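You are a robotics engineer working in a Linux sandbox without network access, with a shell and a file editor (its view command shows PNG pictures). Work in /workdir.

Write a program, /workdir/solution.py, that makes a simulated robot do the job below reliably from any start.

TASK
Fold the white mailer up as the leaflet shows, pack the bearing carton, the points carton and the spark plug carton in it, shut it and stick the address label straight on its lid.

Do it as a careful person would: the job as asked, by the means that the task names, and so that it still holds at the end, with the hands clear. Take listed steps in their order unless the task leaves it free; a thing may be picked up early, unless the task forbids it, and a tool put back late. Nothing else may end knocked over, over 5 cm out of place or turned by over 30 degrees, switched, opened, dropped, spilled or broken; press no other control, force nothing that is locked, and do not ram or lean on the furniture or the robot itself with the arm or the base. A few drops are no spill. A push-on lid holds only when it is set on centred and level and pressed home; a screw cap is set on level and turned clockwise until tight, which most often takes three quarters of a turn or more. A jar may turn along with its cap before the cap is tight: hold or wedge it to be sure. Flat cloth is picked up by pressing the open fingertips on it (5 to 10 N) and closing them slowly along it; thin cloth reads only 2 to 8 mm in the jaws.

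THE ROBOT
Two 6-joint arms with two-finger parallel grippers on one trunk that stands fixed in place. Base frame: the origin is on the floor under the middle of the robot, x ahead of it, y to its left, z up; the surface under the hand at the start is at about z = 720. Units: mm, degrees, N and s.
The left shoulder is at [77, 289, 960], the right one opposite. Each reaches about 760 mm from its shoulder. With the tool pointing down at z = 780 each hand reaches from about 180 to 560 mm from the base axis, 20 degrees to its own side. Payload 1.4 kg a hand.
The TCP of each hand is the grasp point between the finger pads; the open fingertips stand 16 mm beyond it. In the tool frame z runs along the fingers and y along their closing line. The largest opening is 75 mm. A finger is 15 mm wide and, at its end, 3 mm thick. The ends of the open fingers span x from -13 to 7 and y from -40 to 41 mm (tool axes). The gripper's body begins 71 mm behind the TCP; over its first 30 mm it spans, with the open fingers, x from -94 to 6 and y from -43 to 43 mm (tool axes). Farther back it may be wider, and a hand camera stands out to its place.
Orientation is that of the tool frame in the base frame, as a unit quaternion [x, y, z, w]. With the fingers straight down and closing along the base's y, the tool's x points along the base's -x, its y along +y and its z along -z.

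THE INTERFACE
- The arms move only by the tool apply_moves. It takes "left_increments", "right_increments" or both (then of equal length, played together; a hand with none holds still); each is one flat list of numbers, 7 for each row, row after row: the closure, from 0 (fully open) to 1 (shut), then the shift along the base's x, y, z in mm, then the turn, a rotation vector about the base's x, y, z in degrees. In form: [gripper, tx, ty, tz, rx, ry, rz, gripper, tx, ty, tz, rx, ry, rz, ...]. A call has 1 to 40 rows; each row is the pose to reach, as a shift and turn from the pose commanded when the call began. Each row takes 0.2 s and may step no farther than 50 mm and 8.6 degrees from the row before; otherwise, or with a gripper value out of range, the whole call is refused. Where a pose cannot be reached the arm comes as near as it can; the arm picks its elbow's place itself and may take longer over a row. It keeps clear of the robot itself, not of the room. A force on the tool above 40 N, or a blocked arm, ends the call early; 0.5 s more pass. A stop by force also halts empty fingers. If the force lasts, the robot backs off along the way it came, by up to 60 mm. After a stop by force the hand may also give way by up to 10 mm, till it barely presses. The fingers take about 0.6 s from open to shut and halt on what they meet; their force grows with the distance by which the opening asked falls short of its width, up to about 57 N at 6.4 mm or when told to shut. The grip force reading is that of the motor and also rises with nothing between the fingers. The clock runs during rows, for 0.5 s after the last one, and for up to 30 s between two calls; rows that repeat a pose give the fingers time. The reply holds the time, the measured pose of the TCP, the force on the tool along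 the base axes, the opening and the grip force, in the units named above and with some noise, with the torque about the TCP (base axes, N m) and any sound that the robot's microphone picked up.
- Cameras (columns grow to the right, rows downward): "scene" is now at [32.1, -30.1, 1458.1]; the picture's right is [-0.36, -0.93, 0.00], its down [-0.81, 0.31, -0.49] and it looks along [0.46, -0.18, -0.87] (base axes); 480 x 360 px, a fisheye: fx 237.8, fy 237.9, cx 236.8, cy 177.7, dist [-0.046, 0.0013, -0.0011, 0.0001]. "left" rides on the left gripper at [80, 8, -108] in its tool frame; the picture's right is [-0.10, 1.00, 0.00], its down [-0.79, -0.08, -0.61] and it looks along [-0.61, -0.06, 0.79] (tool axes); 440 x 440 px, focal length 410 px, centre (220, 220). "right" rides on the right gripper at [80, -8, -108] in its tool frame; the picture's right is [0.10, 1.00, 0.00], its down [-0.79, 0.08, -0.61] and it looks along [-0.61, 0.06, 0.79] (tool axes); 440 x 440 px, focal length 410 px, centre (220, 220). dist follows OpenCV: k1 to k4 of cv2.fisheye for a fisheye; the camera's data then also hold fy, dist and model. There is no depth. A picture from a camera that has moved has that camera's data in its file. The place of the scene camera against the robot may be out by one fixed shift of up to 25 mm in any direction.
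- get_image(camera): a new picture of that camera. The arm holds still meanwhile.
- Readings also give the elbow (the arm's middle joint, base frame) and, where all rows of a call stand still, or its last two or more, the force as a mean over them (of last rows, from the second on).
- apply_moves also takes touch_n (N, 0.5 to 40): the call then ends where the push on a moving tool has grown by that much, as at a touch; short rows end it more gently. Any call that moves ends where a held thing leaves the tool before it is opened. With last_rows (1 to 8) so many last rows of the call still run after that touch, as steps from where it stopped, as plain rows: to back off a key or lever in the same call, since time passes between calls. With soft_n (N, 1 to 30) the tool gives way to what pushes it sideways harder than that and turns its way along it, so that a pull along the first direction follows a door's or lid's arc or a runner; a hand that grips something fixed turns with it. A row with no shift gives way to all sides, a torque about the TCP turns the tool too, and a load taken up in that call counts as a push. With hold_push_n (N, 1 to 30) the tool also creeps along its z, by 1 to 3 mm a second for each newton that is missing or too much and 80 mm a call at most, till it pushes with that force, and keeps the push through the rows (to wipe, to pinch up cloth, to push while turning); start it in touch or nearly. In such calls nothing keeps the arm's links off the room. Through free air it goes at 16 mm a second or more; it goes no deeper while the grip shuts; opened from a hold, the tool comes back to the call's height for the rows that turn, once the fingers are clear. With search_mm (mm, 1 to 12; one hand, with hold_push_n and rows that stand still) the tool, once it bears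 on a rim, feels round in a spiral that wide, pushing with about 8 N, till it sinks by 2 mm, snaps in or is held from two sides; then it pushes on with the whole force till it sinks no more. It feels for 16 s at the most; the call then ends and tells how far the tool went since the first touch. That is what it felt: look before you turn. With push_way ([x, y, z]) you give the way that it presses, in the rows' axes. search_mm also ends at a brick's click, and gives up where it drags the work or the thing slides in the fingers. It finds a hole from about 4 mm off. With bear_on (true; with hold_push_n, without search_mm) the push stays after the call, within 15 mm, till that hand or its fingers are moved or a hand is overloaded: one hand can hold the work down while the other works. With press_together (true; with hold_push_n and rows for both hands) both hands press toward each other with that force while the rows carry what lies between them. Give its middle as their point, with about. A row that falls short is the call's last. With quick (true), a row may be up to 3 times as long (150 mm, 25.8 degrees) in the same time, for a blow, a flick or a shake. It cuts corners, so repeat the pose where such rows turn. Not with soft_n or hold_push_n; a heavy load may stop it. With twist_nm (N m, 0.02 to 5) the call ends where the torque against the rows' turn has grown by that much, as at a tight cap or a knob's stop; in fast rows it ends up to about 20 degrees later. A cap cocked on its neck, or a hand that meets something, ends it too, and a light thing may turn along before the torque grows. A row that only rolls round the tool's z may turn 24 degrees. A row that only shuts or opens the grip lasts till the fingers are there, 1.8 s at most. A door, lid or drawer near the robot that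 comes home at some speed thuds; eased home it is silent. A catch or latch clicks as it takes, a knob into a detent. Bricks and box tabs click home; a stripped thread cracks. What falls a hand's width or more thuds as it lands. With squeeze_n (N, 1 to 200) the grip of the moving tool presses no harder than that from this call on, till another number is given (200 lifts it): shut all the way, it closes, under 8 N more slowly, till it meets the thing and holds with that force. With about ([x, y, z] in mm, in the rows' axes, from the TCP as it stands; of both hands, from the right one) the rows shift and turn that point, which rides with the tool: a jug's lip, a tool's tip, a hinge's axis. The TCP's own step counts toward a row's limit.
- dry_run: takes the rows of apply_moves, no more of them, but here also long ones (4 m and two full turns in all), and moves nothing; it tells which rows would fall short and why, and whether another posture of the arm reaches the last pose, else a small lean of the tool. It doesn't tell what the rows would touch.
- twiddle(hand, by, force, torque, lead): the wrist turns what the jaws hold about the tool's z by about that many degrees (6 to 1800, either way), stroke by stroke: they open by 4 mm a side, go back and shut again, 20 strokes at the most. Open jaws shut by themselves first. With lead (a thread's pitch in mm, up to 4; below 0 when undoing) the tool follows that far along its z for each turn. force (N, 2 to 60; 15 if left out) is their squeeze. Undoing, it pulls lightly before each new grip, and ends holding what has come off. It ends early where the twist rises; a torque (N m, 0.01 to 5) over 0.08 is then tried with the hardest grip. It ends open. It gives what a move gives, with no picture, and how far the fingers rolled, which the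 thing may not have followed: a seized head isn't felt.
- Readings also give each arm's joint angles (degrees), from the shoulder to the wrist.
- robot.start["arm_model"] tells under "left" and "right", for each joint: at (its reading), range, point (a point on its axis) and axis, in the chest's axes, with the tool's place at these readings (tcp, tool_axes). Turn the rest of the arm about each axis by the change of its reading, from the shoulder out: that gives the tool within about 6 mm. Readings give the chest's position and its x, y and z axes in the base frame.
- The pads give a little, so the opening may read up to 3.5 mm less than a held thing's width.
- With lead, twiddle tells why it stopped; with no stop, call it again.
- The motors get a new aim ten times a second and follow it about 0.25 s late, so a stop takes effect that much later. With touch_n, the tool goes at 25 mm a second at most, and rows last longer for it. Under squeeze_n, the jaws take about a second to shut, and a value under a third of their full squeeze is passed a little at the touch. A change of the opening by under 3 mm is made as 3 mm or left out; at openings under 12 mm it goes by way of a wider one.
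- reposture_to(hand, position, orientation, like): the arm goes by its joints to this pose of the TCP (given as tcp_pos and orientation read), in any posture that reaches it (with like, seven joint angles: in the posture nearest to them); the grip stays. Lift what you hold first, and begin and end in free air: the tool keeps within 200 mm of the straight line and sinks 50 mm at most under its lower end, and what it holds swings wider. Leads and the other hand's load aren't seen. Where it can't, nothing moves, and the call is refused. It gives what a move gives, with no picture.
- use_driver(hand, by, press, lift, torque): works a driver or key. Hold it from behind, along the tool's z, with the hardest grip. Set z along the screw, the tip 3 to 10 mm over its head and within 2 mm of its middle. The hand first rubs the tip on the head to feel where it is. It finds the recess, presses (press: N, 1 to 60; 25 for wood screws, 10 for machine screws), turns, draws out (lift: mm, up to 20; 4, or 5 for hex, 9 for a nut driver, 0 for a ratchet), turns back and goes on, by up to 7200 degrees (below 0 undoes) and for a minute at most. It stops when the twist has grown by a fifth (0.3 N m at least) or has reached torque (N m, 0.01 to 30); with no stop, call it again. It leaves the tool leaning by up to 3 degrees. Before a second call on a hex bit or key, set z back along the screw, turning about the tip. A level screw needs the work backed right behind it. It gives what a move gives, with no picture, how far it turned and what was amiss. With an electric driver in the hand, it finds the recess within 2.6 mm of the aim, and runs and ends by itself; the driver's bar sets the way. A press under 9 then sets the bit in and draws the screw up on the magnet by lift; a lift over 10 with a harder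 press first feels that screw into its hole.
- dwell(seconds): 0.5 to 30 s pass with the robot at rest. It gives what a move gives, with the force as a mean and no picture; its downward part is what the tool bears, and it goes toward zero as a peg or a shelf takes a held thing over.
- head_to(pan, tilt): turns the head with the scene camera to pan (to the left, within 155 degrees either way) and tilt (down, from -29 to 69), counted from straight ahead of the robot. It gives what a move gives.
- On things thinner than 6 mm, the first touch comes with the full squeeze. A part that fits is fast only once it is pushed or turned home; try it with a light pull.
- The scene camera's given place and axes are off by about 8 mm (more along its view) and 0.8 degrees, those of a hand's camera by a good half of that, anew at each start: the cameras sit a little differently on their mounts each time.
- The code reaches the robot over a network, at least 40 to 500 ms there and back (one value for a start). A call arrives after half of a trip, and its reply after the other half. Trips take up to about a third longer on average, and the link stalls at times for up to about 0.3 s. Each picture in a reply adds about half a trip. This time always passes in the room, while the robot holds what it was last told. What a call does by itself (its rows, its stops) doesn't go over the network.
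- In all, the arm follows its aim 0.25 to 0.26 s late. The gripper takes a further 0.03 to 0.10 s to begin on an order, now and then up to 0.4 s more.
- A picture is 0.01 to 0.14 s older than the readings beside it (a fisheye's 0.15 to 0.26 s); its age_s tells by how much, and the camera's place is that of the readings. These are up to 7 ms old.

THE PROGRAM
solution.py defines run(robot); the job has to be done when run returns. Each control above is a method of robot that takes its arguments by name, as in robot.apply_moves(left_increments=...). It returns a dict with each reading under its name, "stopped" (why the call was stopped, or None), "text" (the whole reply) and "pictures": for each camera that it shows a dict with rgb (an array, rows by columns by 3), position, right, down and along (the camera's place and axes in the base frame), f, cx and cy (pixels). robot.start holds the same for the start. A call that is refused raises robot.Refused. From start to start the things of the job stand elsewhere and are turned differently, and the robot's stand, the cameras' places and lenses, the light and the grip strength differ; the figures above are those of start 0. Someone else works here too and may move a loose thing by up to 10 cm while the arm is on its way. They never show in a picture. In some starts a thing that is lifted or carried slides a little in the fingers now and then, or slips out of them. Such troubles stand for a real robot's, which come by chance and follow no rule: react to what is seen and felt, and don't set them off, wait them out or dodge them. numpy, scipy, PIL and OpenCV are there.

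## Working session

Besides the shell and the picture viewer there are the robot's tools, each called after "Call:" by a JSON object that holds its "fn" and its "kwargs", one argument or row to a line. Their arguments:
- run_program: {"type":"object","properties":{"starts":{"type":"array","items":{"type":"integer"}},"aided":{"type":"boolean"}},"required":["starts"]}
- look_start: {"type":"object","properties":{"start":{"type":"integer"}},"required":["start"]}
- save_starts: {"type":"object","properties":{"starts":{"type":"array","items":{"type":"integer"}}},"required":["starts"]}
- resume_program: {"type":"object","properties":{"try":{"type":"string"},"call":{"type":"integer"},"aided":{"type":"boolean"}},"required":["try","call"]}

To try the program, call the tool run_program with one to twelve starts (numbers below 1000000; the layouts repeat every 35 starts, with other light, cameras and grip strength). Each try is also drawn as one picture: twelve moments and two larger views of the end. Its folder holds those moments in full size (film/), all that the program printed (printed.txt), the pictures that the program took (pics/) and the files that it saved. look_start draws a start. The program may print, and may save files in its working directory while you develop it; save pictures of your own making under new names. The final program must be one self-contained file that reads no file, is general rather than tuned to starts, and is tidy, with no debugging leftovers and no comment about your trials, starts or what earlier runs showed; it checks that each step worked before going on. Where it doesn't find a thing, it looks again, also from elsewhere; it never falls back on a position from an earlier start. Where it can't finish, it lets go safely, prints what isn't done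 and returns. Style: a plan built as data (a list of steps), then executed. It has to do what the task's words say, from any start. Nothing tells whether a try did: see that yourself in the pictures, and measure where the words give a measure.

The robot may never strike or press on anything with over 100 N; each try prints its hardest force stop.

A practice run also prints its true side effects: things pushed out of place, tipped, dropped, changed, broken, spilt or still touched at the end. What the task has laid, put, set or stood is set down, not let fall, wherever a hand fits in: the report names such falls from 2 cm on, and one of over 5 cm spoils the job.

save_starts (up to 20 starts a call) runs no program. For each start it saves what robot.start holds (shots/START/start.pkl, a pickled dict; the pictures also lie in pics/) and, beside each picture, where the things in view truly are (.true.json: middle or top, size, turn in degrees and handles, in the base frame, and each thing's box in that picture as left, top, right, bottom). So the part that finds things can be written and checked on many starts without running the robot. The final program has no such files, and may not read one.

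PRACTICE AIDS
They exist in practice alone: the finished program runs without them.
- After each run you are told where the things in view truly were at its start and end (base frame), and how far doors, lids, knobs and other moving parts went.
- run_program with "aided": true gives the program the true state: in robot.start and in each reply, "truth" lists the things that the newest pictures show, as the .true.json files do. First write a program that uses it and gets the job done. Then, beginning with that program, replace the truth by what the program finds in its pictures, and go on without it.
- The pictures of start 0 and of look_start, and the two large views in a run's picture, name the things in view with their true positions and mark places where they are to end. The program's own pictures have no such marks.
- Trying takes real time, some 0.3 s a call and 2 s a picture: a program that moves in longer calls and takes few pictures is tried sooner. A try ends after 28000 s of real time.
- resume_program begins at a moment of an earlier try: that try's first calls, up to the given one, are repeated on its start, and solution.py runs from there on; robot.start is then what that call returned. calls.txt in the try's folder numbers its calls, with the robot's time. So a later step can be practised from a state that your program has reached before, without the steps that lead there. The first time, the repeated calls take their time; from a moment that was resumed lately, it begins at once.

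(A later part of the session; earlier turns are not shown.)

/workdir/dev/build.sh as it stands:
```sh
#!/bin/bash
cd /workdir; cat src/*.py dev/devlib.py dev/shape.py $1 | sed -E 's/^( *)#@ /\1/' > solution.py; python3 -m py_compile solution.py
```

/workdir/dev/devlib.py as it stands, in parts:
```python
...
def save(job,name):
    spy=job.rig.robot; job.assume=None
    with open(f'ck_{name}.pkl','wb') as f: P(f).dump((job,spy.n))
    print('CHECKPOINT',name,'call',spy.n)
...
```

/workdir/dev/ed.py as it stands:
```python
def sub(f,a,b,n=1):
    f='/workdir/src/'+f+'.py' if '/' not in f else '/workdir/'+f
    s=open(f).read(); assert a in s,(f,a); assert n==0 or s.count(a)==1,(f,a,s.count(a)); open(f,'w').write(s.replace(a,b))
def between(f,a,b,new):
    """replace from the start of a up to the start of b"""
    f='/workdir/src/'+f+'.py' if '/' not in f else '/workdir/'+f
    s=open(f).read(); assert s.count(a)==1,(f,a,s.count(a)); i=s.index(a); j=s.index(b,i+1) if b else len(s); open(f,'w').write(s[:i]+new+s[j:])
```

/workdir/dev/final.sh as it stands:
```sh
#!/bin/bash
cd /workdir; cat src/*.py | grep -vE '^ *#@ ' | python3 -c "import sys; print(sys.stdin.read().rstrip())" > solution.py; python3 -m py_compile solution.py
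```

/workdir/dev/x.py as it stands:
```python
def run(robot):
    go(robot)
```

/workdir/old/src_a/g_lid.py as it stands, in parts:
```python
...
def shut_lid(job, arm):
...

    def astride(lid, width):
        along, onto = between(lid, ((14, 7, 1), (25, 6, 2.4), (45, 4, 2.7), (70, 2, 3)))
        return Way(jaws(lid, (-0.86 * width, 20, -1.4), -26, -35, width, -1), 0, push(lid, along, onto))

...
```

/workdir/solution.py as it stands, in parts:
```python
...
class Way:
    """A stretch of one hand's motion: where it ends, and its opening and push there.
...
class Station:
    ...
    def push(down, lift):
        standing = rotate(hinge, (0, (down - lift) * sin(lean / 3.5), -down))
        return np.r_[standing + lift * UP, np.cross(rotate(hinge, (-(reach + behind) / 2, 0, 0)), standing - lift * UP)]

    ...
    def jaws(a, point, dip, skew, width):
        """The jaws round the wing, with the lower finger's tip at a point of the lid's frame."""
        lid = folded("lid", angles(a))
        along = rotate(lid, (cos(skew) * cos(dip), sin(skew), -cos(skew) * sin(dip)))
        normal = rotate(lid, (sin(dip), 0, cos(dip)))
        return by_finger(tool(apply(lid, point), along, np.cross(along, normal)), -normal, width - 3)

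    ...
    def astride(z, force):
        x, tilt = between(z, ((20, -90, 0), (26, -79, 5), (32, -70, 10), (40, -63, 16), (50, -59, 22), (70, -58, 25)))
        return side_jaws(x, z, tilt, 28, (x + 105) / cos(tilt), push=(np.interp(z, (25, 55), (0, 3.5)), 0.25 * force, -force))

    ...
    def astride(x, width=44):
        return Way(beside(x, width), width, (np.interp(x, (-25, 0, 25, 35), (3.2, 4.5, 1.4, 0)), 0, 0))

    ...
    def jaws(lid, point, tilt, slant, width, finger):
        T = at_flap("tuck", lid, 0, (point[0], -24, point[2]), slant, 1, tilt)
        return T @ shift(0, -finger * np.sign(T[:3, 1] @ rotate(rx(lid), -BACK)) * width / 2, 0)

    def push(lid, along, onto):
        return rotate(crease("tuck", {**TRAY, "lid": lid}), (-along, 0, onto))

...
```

```bash
cd /workdir; grep -n "right outer stands" -B16 -A22 runs/118_start166/out.txt | cut -c1-220
```

```text
196-[925] 3.3 [-57.  63.] r [ 80.9 -12.1  52.5] F[ 2.7 -2.1  3.3] w52 g0 bW=90 fW=90 RinW=46 RoutW=91 RWtop=51  [393,108,721] -87
197-[927] 3.0 [-59.  54.] r [81.8 -7.6 44.3] F[ 4.2 -2.9  4.3] w49 g1 bW=90 fW=90 RinW=48 RoutW=91 RWtop=63  [393,108,721] -87
198-[929] 3.0 [-60.  46.] r [82.3 -5.7 37.8] F[ 3.2 -2.2  3.6] w47 g1 bW=90 fW=90 RinW=49 RoutW=91 RWtop=72  [393,108,721] -87
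199-[931] 3.0 [-64.  38.] r [83.9 -4.  32.9] F[ 2.4 -2.4  3.1] w42 g1 bW=90 fW=90 RinW=50 RoutW=91 RWtop=82  [393,108,721] -87
200-[933] 3.0 [-70.  29.] r [87.  -2.7 26.1] F[ 1.6 -1.7  2.6] w34 g1 bW=90 fW=90 RinW=50 RoutW=90 RWtop=96  [393,108,721] -87
201-[935] 3.3 [-80.  24.] r [91.2 -4.3 23.7] F[ 3.8 -3.1  5.7] w22 g27 bW=90 fW=90 RinW=62 RoutW=89 RWtop=98  [393,108,721] -87
202-[939] seat close 12 r [91.7 -2.4 26.4] F[-0.3  0.2 -6.4] w22 g9 bW=90 fW=90 RinW=68 RoutW=89 RWtop=94  [393,108,721] -87
203-[941] seat close 20 r [96.4 -2.1 27.4] F[ 1.2 -0.4 -2.4] w13 g16 bW=90 fW=90 RinW=103 RoutW=90 RWtop=70  [393,108,721] -87
204-[943] seat close 30 r [98.9 -1.6 27.7] F[ 0.7  0.1 -4.1] w9 g26 bW=90 fW=90 RinW=110 RoutW=90 RWtop=70  [393,108,721] -87
205-[950] leant r [101.5  28.9  28.8] F[-0.4 -0.2  1.4] w20 g0 bW=90 fW=90 RinW=109 RoutW=90 RWtop=69  [393,108,721] -87
206-[952] seat close 12 r [100.4  30.4  30.3] F[ 0.5 -0.2  2.3] w9 g19 bW=90 fW=90 RinW=110 RoutW=90 RWtop=70  [393,108,721] -87
207-   [957] heard: click, click
208-   [957] TEXT heard: click, click
209-[958] seat press 10 r [100.1  26.9  16.2] F[ 0.  -1.2 12.7] w10 g0 bW=90 fW=90 RinW=99 RoutW=90 RWtop=81  [393,108,721] -87
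210-[960] seat press 15 r [100.5  27.6  15.3] F[-0.8 -0.8 16.4] w10 g0 bW=90 fW=90 RinW=92 RoutW=90 RWtop=88  [393,108,721] -87
211-[969] at [396. 101.] -87.6 share 0.96 err [ 2.6 -5.8 -0.6] Rin=102/92 Lin=96/90 Ltop=79/89 Rout=102/90 Rtop=88/88
212:Trouble as I tried to roll the right wall over: the right outer stands at 102 degrees.
213-[973] trouble l [-372.3  -50.3  186.8] F[ 0.8 -0.9 -0.2] w0 r [367.3 -82.9 189.6] F[-0.4  1.6  0.4] w30 | bW=90 fW=90 LinW=90 Llidwing=-1 LWtop=89 lid=0 Rlidwing=-1 RWtop=88 tuck=-1 | [393, 107, 721] yaw -87 tilt 0
214-[985] at [396. 101.] -87.5 share 0.97 err [ 2.7 -5.8 -0.5] Rin=16 Lin=96/90 Ltop=79/89 Rout=90 Rtop=0
215-[985] at [396. 101.] -87.5 share 0.95 err [ 2.7 -5.8 -0.5] Lin=96/90 Ltop=79/89
216-   standing? bearing carton 0.53 0.54
217-   standing? points carton 0.69 0.93
218-   standing? spark plug carton 0.83 0.83
219-[985] at [396. 101.] -87.5 share 0.95 err [ 2.7 -5.9 -0.5] Rin=96 Lin=96/90 Ltop=80/89 Rout=89 Rtop=80
220-   load ('left', np.float64(8.3), np.float64(4.2))
221-CHECKPOINT s12 call 985
222-== 13 pack the bearing carton 04:22:13 {'apply_moves': 154, 'dwell': 75, 'get_image': 7} cpu 104
223-[985] at [396. 101.] -87.6 share 0.97 err [ 2.7 -5.7 -0.6] Lin=96/90 Ltop=80/89
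224-[988] at [396. 101.] -87.5 share 0.92 err [ 3.  -6.1 -0.5] Lin=96/90 Ltop=79/89 Rtop=80/88
225-[1014] at [438.  -1.] -90.0 share 0.93 err [ 2.2 -5.8 -1. ]
226-   close look [1021] bearing carton (array([2.5, 2.5, 0.7]), np.float64(4.0)) (np.float64(1.0), 0.72) hid 0.08
227-   gripped 11 51.9 12.4
228-[1042] at [438.  -1.] -90.1 share 0.95 err [ 2.2 -5.7 -1.1] Ltop=79/89 Rtop=80/88
229-[1045] at [438.  -0.] -90.2 share 0.92 err [ 2.1 -5.4 -1.2] Rtop=80/88
230-   set down [-2.6  3.8 -0. ]
231-[1064] set l [-24.6  21.6   5.9] F[-0.7 -1.5  2.5] w59 g0 
232-[1068] at [438.  -1.] -90.2 share 0.94 err [ 1.2 -5.6 -1.2] Ltop=79/89
233-[1068] at [438.  -1.] -90.2 share 0.94 err [ 1.2 -5.7 -1.2] Ltop=79/89
234-   load ('right', np.float64(0.0), np.float64(0.0))
```

```bash
cd /workdir; sed -n '/== 22/,$p' runs/118_start163/out.txt | cut -c1-200; sed -n '/== 22/,$p' runs/118_start166/out.txt | cut -c1-200; python3 - <<'E'
from PIL import Image, ImageDraw
import glob
S=Image.new('RGB',(1600,1200))
for i,d in enumerate(sorted(glob.glob('runs/118_*'))):
    f=sorted(glob.glob(d+'/pics/*scene.png'),key=lambda f:int(f.split('/')[-1].split('_')[0]))[-1]
    im=Image.open(f).convert('RGB').crop((170,110,300,240)).resize((400,400),Image.LANCZOS); ImageDraw.Draw(im).text((3,3),f,fill='yellow'); S.paste(im,(400*(i%4),400*(i//4)))
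S.save('v/a.png')
E
```

```text
== 22 lay the label on the lid 04:56:34 {'dwell': 14, 'get_image': 3, 'apply_moves': 26} cpu 158
[1932] at [434.   9.] -92.0 share 0.93  Ltop=80/89 Rtop=80/86 Rin=100/93
[1935] at [434.   9.] -91.8 share 0.86  Ltop=80/89 Rtop=80/86 Rin=100/93
[1950] at [474.   8.] -80.5 share 0.93  Ltop=80/89 Rtop=80/86 Rin=100/93
[1954] at [474.   8.] -80.1 share 0.86  Ltop=80/89 Rtop=80/86 Rin=100/93
[1965] at [474.   6.] -80.1 share 0.97  Ltop=79/89 Rtop=80/86 Rin=100/93
[1966] above r [ 16.1 -18.4 119.3] F[-0.1  0.9 -1.3] w0 g54 
[2004] pressed l [20.3 18.7 68.1] F[ 0.4  0.7 11.1] w0 g43 
   lean ('right', np.float64(7.349966308376503))
   load ('left', np.float64(4.2), np.float64(2.7))
CHECKPOINT s22 call 2011
== 23 press the label down 05:01:19 {'dwell': 81, 'get_image': 8, 'apply_moves': 195} cpu 161
[2013] at [474.   7.] -80.1 share 0.93  Ltop=79/89 Rtop=80/86 Rin=100/93
[2016] at [474.   7.] -80.1 share 0.91  Ltop=79/89 Rtop=80/86 Rin=100/93
[2030] at [474.   7.] -80.1 share 0.94  Ltop=79/89 Rtop=80/86 Rin=100/93
   ink 2712 -1.0 15.410951327433628 5.796828908554573
   load ('left', np.float64(3.5), np.float64(2.8))
CHECKPOINT s23 call 2034
[2038] end | 
The mailer is done
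== 22 lay the label on the lid 04:51:52 {'dwell': 16, 'get_image': 3, 'apply_moves': 25} cpu 140
[1718] at [445.  -2.] -88.6 share 0.96  Ltop=80/87 Lin=100/92 Rtop=80/87 Rin=100/92
[1721] at [445.  -2.] -88.5 share 0.87  Ltop=80/87 Lin=100/92 Rtop=80/87 Rin=100/92
[1736] at [485.  -8.] -79.4 share 0.97  Ltop=80/87 Lin=100/92 Rtop=80/87 Rin=100/92
[1740] at [485. -10.] -79.4 share 0.91  Ltop=80/87 Lin=100/92 Rtop=80/87 Rin=100/92
[1751] at [485. -11.] -79.5 share 0.99  Ltop=80/87 Lin=100/92 Rtop=80/87 Rin=100/92
[1752] above r [ 17.4 -17.6 118. ] F[ 0.2  0.2 -1.1] w0 g54 
[1789] pressed l [19.8 16.3 67.6] F[-1.6 -1.5 10.8] w0 g42 
   load ('left', np.float64(3.8), np.float64(2.7))
CHECKPOINT s22 call 1796
== 23 press the label down 04:56:28 {'dwell': 79, 'get_image': 9, 'apply_moves': 186} cpu 142
[1798] at [484.  -8.] -79.7 share 0.96  Ltop=79/87 Rtop=79/87 Rin=100/92
[1801] at [484.  -8.] -79.6 share 0.94  Ltop=79/87 Rtop=79/87 Rin=100/92
[1815] at [484.  -8.] -79.7 share 0.95  Ltop=79/87 Rtop=79/87 Rin=100/92
   ink 3314 -1.5 16.820760410380206 5.168678334339167
   load ('left', np.float64(2.7), np.float64(2.8))
CHECKPOINT s23 call 1819
[1823] end | 
The mailer is done
```

View /workdir/v/a.png

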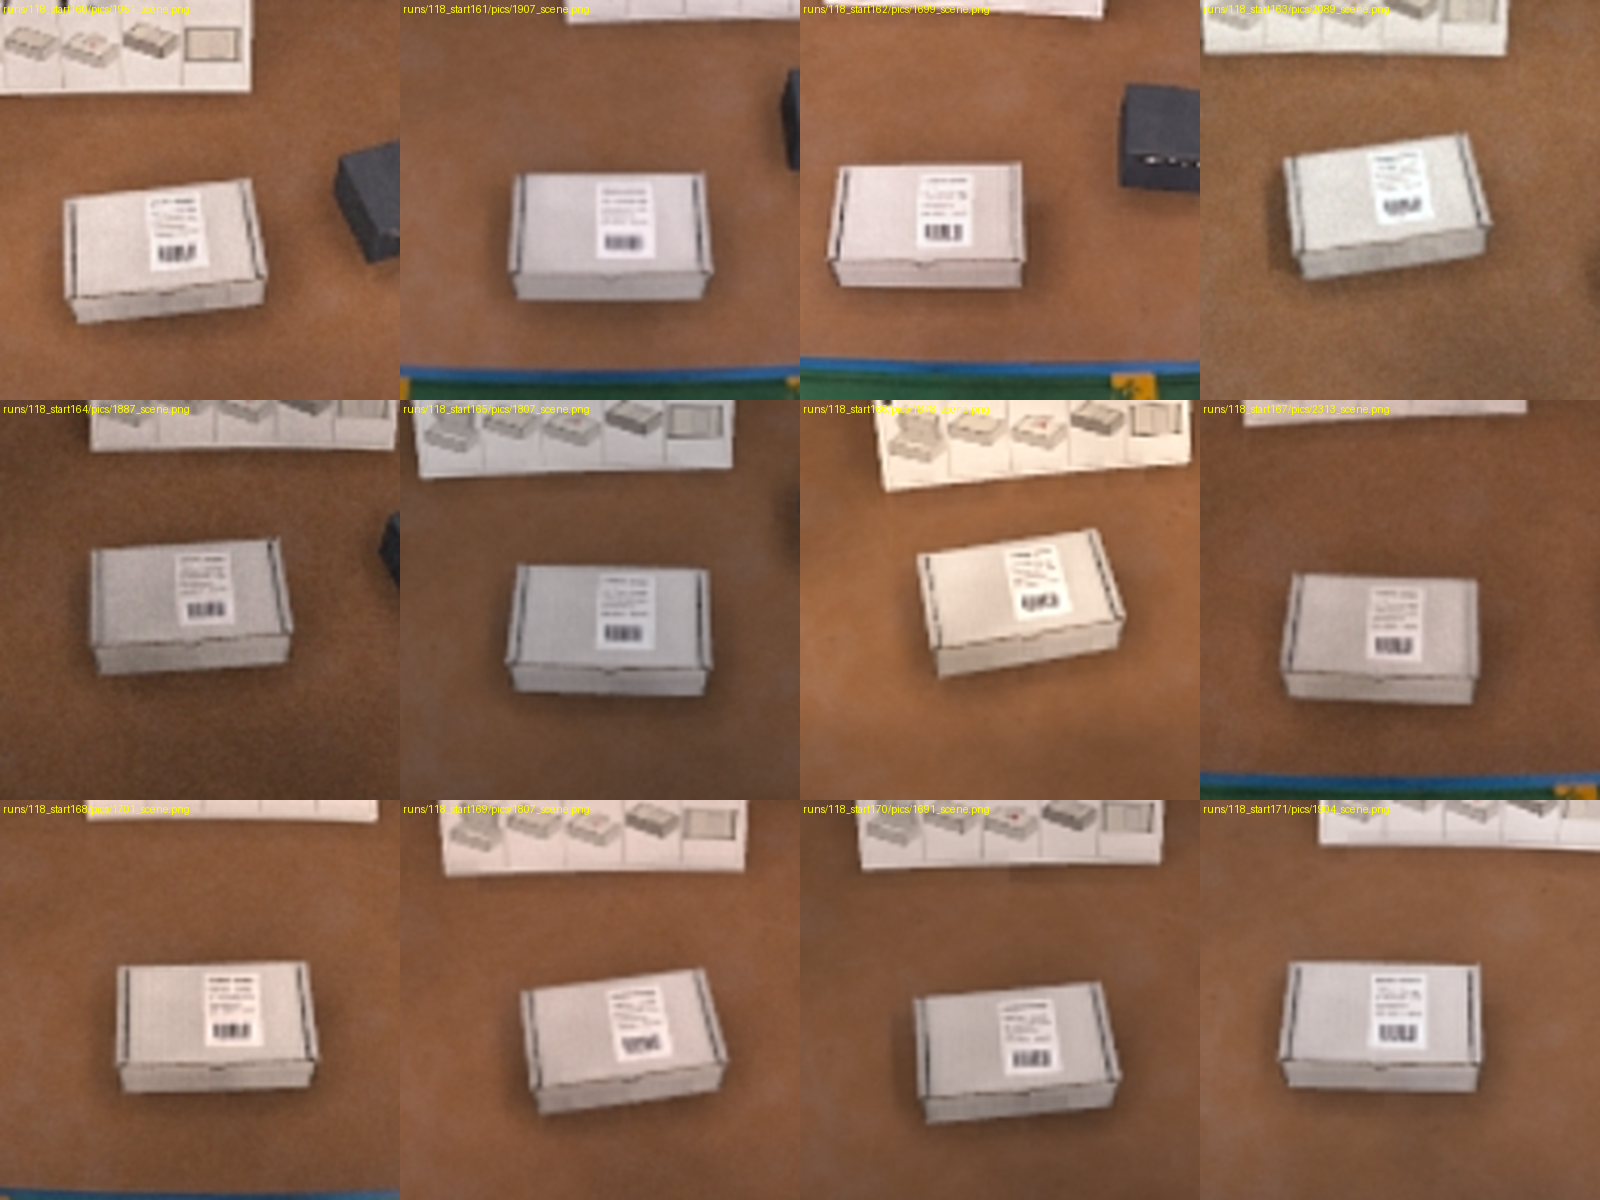

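```bash
cd /workdir; dev/final.sh; python3 dev/unused.py; wc solution.py; grep -n -i "truth\|open(\|pickle\|#@\|debug\|trial\|earlier\|start [0-9]" solution.py | head; grep -n "print(" solution.py; sed -n 1,45p solution.py
```

```text
default face_points step
default leaning span
default leaning height
default leaning out
default astride along
2595 lines; longest 130 ; over 130: 0
['def footprint(polygons):', '        self.clutter = self.tall | footprint(laid(*face) for face in feeder_faces(self.label) + label_faces(self.label))', '        if clear_cartons(job, footprint(swept)):', '    others = footprint(laid(c.frame, rectangle(*c.size[:2])) for c in job.cartons if c is not carton)', '    return footprint(laid(job.frame, polygon) for polygon in SHUTTING.card)', '    obstacles, covered = job.obstacles(carton), footprint(laid(*face) for face in mailer_faces(job.frame, job.angles))', '    return distance_to(job.clutter | ~job.table | footprint(laid(*face) for face in job.things(carton)))', '    packed = carton.coloured(job.look(), footprint([laid(job.frame, box(-85, 85, -55, 55))]))[0] > 0.12', '            print("Trouble as I tried to %s: %s." % (step.title, trouble))', '            print("Not done: " + "; ".join(step.title for step in plan[number:]) + ".")', '    print("The mailer is folded, packed, shut and labelled.")']
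  2595  16260 125882 solution.py
1013:def footprint(polygons):
1152:        self.clutter = self.tall | footprint(laid(*face) for face in feeder_faces(self.label) + label_faces(self.label))
1445:        if clear_cartons(job, footprint(swept)):
1555:    others = footprint(laid(c.frame, rectangle(*c.size[:2])) for c in job.cartons if c is not carton)
1570:    return footprint(laid(job.frame, polygon) for polygon in SHUTTING.card)
1579:    obstacles, covered = job.obstacles(carton), footprint(laid(*face) for face in mailer_faces(job.frame, job.angles))
1596:    return distance_to(job.clutter | ~job.table | footprint(laid(*face) for face in job.things(carton)))
1671:    packed = carton.coloured(job.look(), footprint([laid(job.frame, box(-85, 85, -55, 55))]))[0] > 0.12
2579:            print("Trouble as I tried to %s: %s." % (step.title, trouble))
2592:            print("Not done: " + "; ".join(step.title for step in plan[number:]) + ".")
2595:    print("The mailer is folded, packed, shut and labelled.")
"""Fold a roll-end mailer, pack three cartons in it, shut it and stick the label on its lid.

Lengths are in mm, angles in degrees. A pose is a 4 x 4 matrix. The mailer's frame has its origin
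on the table under the middle of the floor panel, x to the mailer's right and y toward its lid.
"""
import re
from copy import copy
from functools import partial
from itertools import islice, product

import cv2
import numpy as np
from scipy.ndimage import map_coordinates
from scipy.optimize import least_squares
from scipy.spatial import cKDTree
from scipy.spatial.transform import Rotation

TABLE = 720.0
CARD = 2.8
UP = np.array([0.0, 0.0, 1.0])


class Failed(Exception):
    """A step could not be done."""


class Moved(Failed):
    """The work no longer lies where the step found it."""


# ---------------------------------------------------------------- geometry

def unit(v):
    v = np.asarray(v, float)
    return v / np.linalg.norm(v, axis=-1, keepdims=True)


def wrap(angle):
    return (angle + 180.0) % 360.0 - 180.0


def cos(angle):
    return np.cos(np.radians(angle))
```

```bash
cd /workdir; grep -n '#' solution.py | cut -c1-170 | grep -v -- "-------"; sed -n '/^def raise_lid/,/^def lid_is_down/p' solution.py
```

```text
156:FRICTION = np.array([0.28, 1.08, 0.68, 0.6, 0.62, 0.62])     # how far each joint trails its aim
157:STIFFNESS = np.array([80.0, 80.0, 80.0, 10.0, 10.0, 10.0])   # N m / rad
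158:YIELD = 0.6                                                  # the share of the sag that a push causes too
160:TIP = shift(1, 0, 16)                                        # between the fingertips, from the TCP
162:MOST_GIVE = 112.0                                            # an arm that gives way farther counts as blocked
163:MOST_LEAN = 25.0                                             # off a wanted pose that is out of reach
164:HAND = ((1, 2, 11, 6), (-2, 3, 0, 10), (-8, 6, -15, 16), (-14, 13, -38, 21), (-48, 13, -46, 20),     # x, y, z, radius
168:# What an arm's readings are off by, and how far that may be: joint zeros, sag under the arm's own
169:# weight, the place and lean of its foot, and the seat of its camera.
230:        self.aim = self.q.copy()        # the joint angles last commanded
231:        self.lead = np.zeros(6)         # the part of the aim that overcomes the joints' friction
232:        self.goal = self.q.copy()       # the readings wanted
233:        self.push = np.zeros(6)         # the force and the torque (N mm) wanted at the fingertips
234:        self.extra = np.zeros(3)        # the part of that force that keeps them on their path
236:        self.load = 0.0                 # how far what it holds stands out from the fingertips
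237:        self.adrift = False             # whether a stop, or a row that fell short, has left the aim unsure
379:        self.jolts = []                 # the counts of calls at the last stops by force
396:            played = [(0, [(arm.aim, arm.width) for arm in arms])]          # each with the count of rows done by then
452:                notches = max(1, abs(width - width0) // 3.2)            # the jaws make no smaller steps
596:        self.card = (b - r) / 1.4                               # 1 on white card, 0 on the table
598:        self.free = np.ones_like(g)                             # 0 where the picture tells nothing
828:        self.frame = None           # its x runs along the faces that are gripped for packing
934:        self.places = []            # x, y and yaw of the blank, each time that it has lain still
936:        self.tips = {}              # where each hand's camera shows its open fingertips
1001:CREASES = {      # how far each kind may have sprung since it was last seen, and the angles that it may stand at
1038:        self.masks = {}             # where each hand's open fingers leave its camera's view free
1039:        self.frame = None           # the mailer's
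1040:        self.angles = {}            # of its creases that have been bent
1041:        self.cartons = list_cartons()       # those that are still on the table
1042:        self.label = None           # its frame on the feeder
1044:        self.scene = None, None     # the count of calls when the newest scene picture was taken, and that picture
1045:        self.held = None            # the hand, the carton in it, the grasp and the carton's width there
1046:        self.pinch = None           # while the label is in the fingers: their slant and the camera's side
1047:        self.setbacks = 0           # how often the present step has failed
1048:        self.firmer = {}            # for each hand and edge that has slipped, the factor on the next squeeze
1049:        self.backdrop = 1.0         # where the scene camera has the bare table behind the mailer
1063:    # Looking
1156:    # Moving through free air
1213:    # Paths at the mailer are given in its frame and as for the left hand; the right hand mirrors them.
1251:    # Calibration
1357:PIVOT = shift(0, 60)            # the middle of the flat blank
1903:EAR_SWEEPS = {      # the ear's angle, how far out and how high on it the fingers push, and their heading
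1909:# Once a side wall holds the front wall, the fingers may push higher up, which keeps the wrist off the lid.
1933:WALL_GRIPS = {      # on the flat blank: the grip, and the push that it takes there to hold the wall upright
1962:        for name in STANDING:       # folding an ear pushes its wall out
2048:        snug = max(arm.opening + 1, 8.5)            # loose enough for the wall to slide in the fingers
2077:LID = 61.5                      # the height of the shut lid
2311:PINCHED = 14.0                  # the length of the label's free end that is taken between the fingers
2312:PEEL = ((3, 12, 4), (8, 25, 10), (16, 38, 15), (20, 52, 15), (15, 70, 15), (0, 90, 10))      # ahead, up, more dip
def raise_lid(job, arm):
    """Hooks shut fingers, from the side, into the corner between a wing and the tuck, and bends the lid back. The
    other hand holds the mailer down by its side wall meanwhile."""
    def hook(lid, depth=46, out=0, force=0):
        corner = crease("tuck", {**TRAY, "lid": lid})
        return Way(shift(*apply(corner, (0, 90, depth))) @ heading(5, 28, 30) @ shift(z=22 - out), 0, -force * corner[:3, 2])

    def on_wall(off, force=0):
        return Way(shift(-92 - off / 2, -25, 66 + off) @ heading(0, 30, 180), 46, -force * UP, loose=UP * bool(force))

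    helper, rest = job.other(arm), job.overhang() + 3
    job.swing(helper, on_wall(60))
    job.swing(arm, hook(rest, out=90))
    job.confirm()
    job.move(helper, on_wall(10))
    job.rig.settle(helper)
    job.follow(helper, on_wall(0, 3), on_wall(0, 6), on_wall(0, 9), most=3, speed=40)
    job.move(arm, hook(rest, out=40))
    job.rig.settle(arm)
    job.move(arm, hook(rest), speed=50)
    for lid in steps(rest, -30, 9):
        job.follow(arm, hook(lid, 30, force=min(rest - lid, 40) / 16), most=3)
    job.rig.wait(4)
    job.move(arm, *[hook(lid, 40 + lid / 3, force=max(-lid, 0) / 16) for lid in steps(-30, 15, 9)], speed=80)
    job.move(arm, hook(15, out=90))
    job.move(helper, on_wall(0), on_wall(60), speed=60)
    job.angles["lid"] = 10
    job.stand_off(arm, helper)


def shut_lid(job, arm):
    """Brings the lid down with one finger on it, while the other keeps the tuck turned in. That pushes the mailer
    back, so the other hand backs it up. After a miss, the lid starts from where it has sprung back to, if that
    leaves the tuck room to turn in."""
    if job.overhang() > 22 and job.setbacks:
        raise_lid(job, arm)
        if lid_is_down(26, job, arm):
            raise Failed("the lid stays half shut")
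    helper, rest = job.other(arm), job.overhang() if job.setbacks else 0

    def jaws(lid, point, tilt, slant, width, finger):
        T = at_flap("tuck", lid, 0, (point[0], -24, point[2]), slant, 1, tilt)
        return T @ shift(0, -finger * np.sign(T[:3, 1] @ rotate(rx(lid), -BACK)) * width / 2, 0)

    def push(lid, along, onto):
        return rotate(crease("tuck", {**TRAY, "lid": lid}), (-along, 0, onto))

    def tucking(tuck):
        lid, tilt, slant, width, along, onto = between(tuck, (
            (58, -5, 12, -48, 58, 0, 0), (62, 5, 5, -46, 58, 1.5, 0.4), (70, 13, 0, -42, 58, 3, 0.2),
            (82, 15, -10, -38, 58, 4.3, 0), (95, 14, -18, -35, 54, 5.5, -0.3), (113, 14, -28, -35, 46, 6.6, -0.6)))
        lid, onto = rest + lid * (1 - rest / 130), onto - along * rest / 400
        return Way(jaws(lid, apply(ry(-tuck), (40, 0, -1.4)), tilt, slant, width, 1), width, push(lid, along, onto))

    def astride(lid, width, along=7.0):
        onto = np.interp(lid - rest, (14, 30), (0, 2.2 - along / 7))
        return Way(jaws(lid, (-30, 0, -1.4), -30, -35, width, -1), width, push(lid, along, onto), loose=push(lid, 1, 0))

    def pressing(lid, width=66):
        return Way(jaws(lid, (-30, 0, -1.4), -10 - 0.7 * lid, -35, width, -1), width, -3.5 * UP)

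    def backing(force=0.0, off=0.0):
        return Way(shift(-26 - off, 68 + off / 2, 46 + off) @ heading(-3, 45, 90), 0, -force * BACK, loose=BACK)

    def backed(way):
        job.rig.follow(job.placed({arm: [way], helper: [backing(max(0.8, way.push[1] - 0.5))]}), most=3)

    over = lambda side, up: shift(*rotate(rx(rest), (-side, 0, up))) @ tucking(58).tip
    job.swing(helper, backing(off=70))
    job.swing(arm, Way(over(50, 25), 58))
    job.confirm()
    job.move(arm, over(0, 14))
    job.rig.settle(arm)
    for tuck in (58, 60, 62, 66):
        job.follow(arm, tucking(tuck), most=3)
    job.move(helper, shift(0, 14) @ backing().tip, backing(0.8), speed=80)
    for tuck in (*steps(66, 113, 6), 113):
        backed(tucking(tuck))
    job.rig.grip(arm, 33)
    for lid in steps(min(14 + 0.89 * rest, 59), 66, 7):
        if arm.grip_force < 5 and arm.width > 25:
            job.rig.grip(arm, arm.width - 3.3)
        backed(astride(lid, arm.width))
    job.rig.move(job.placed({arm: [Way(pressing(68, arm.width).tip, push=push(68, 2, 3))], helper: [backing(1.0)]}), 60)
    job.move(helper, Way(shift(0, 14) @ backing().tip, push=(0, 0, 0)), backing(off=70))
    for lid in (70, 74, 78, 83, 88, 90):
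        job.follow(arm, pressing(lid), most=2, speed=50)
        if (arm.tip - arm.wanted)[2, 3] > 12:
            break
    job.move(arm, SLACK, shift(z=80) @ pressing(lid).tip, speed=40)
    job.angles.update(lid=85, tuck=95)
    job.stand_off(arm, helper)


def press_lid(job, arm):
    """Presses the lid, with the tuck in, right down and gives its creases time to set."""
    if job.angles["lid"] < 62:
        shut_lid(job, arm)
    job.locate()
    arm, spot = job.nearer(arm), lambda lid: apply(folded("lid", {**TRAY, "lid": lid}), (-24, 218, 0))
    steep = job.downward(arm, spot(80), 0)
    on_lid = lambda lid, height=0: shift(*spot(lid) + height * UP) @ steep
    start = min(job.angles["lid"] - 6, 84)
    job.swing(arm, Way(on_lid(start, 40), 0))
    job.confirm()
    job.move(arm, on_lid(start, 40), on_lid(start))
    job.rig.settle(arm, tries=2)
    job.follow(arm, *[Way(on_lid(lid), push=-4 * UP, loose=UP) for lid in steps(start, 90, 5)], most=2, speed=40)
    job.move(arm, Way(push=-10 * UP))
    job.rig.wait(8)
    job.move(arm, SLACK, on_lid(90, 60), speed=50)
    job.angles.update(lid=90, tuck=90)
    job.stand_off(arm)


def lid_is_down(least, job, arm):
```

```bash
cd /workdir/dev; python3 - <<'E'
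from ed import *
sub('g_lid','''    def astride(lid, width, along=7.0):
        onto = np.interp(lid - rest, (14, 30), (0, 2.2 - along / 7))
        return Way(jaws(lid, (-30, 0, -1.4), -30, -35, width, -1), width, push(lid, along, onto), loose=push(lid, 1, 0))''','''    def astride(lid, width):
        onto = np.interp(lid - rest, (14, 30), (0, 1.2))
        return Way(jaws(lid, (-30, 0, -1.4), -30, -35, width, -1), width, push(lid, 7, onto), loose=push(lid, 1, 0))''')
sub('g_lid','''After a miss, the lid starts from where it has sprung back to, if that
    leaves the tuck room to turn in."""''','''After a miss, the lid starts from where it has sprung back to; it is raised
    first if the tuck has no room to turn in there."""''')
E
cd ..; dev/build.sh dev/x.py; REST=40 python3 -u dev/mock.py 14 19 20 2>&1 | cut -c1-200; dev/final.sh; python3 dev/unused.py | cut -c1-100; python3 -m pyflakes solution.py 2>&1 | head; md5sum solution.py
```

```text
#### layout 14 [(362, 130, -88), (410, 140, -76), (410, 140, -76), (415, 10, -90), (395, 70, -88), (440, 0, -90)]
   rest 10
   2 s
default face_points step
default leaning span
default leaning height
default leaning out
2595 lines; longest 130 ; over 130: 0
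['def footprint(polygons):', '        self.clutter = self.tall | footprint(laid(*face) for face in f
python3.13: No module named pyflakes
b466535ce422c4e4327200db9f771cc7  solution.py
```

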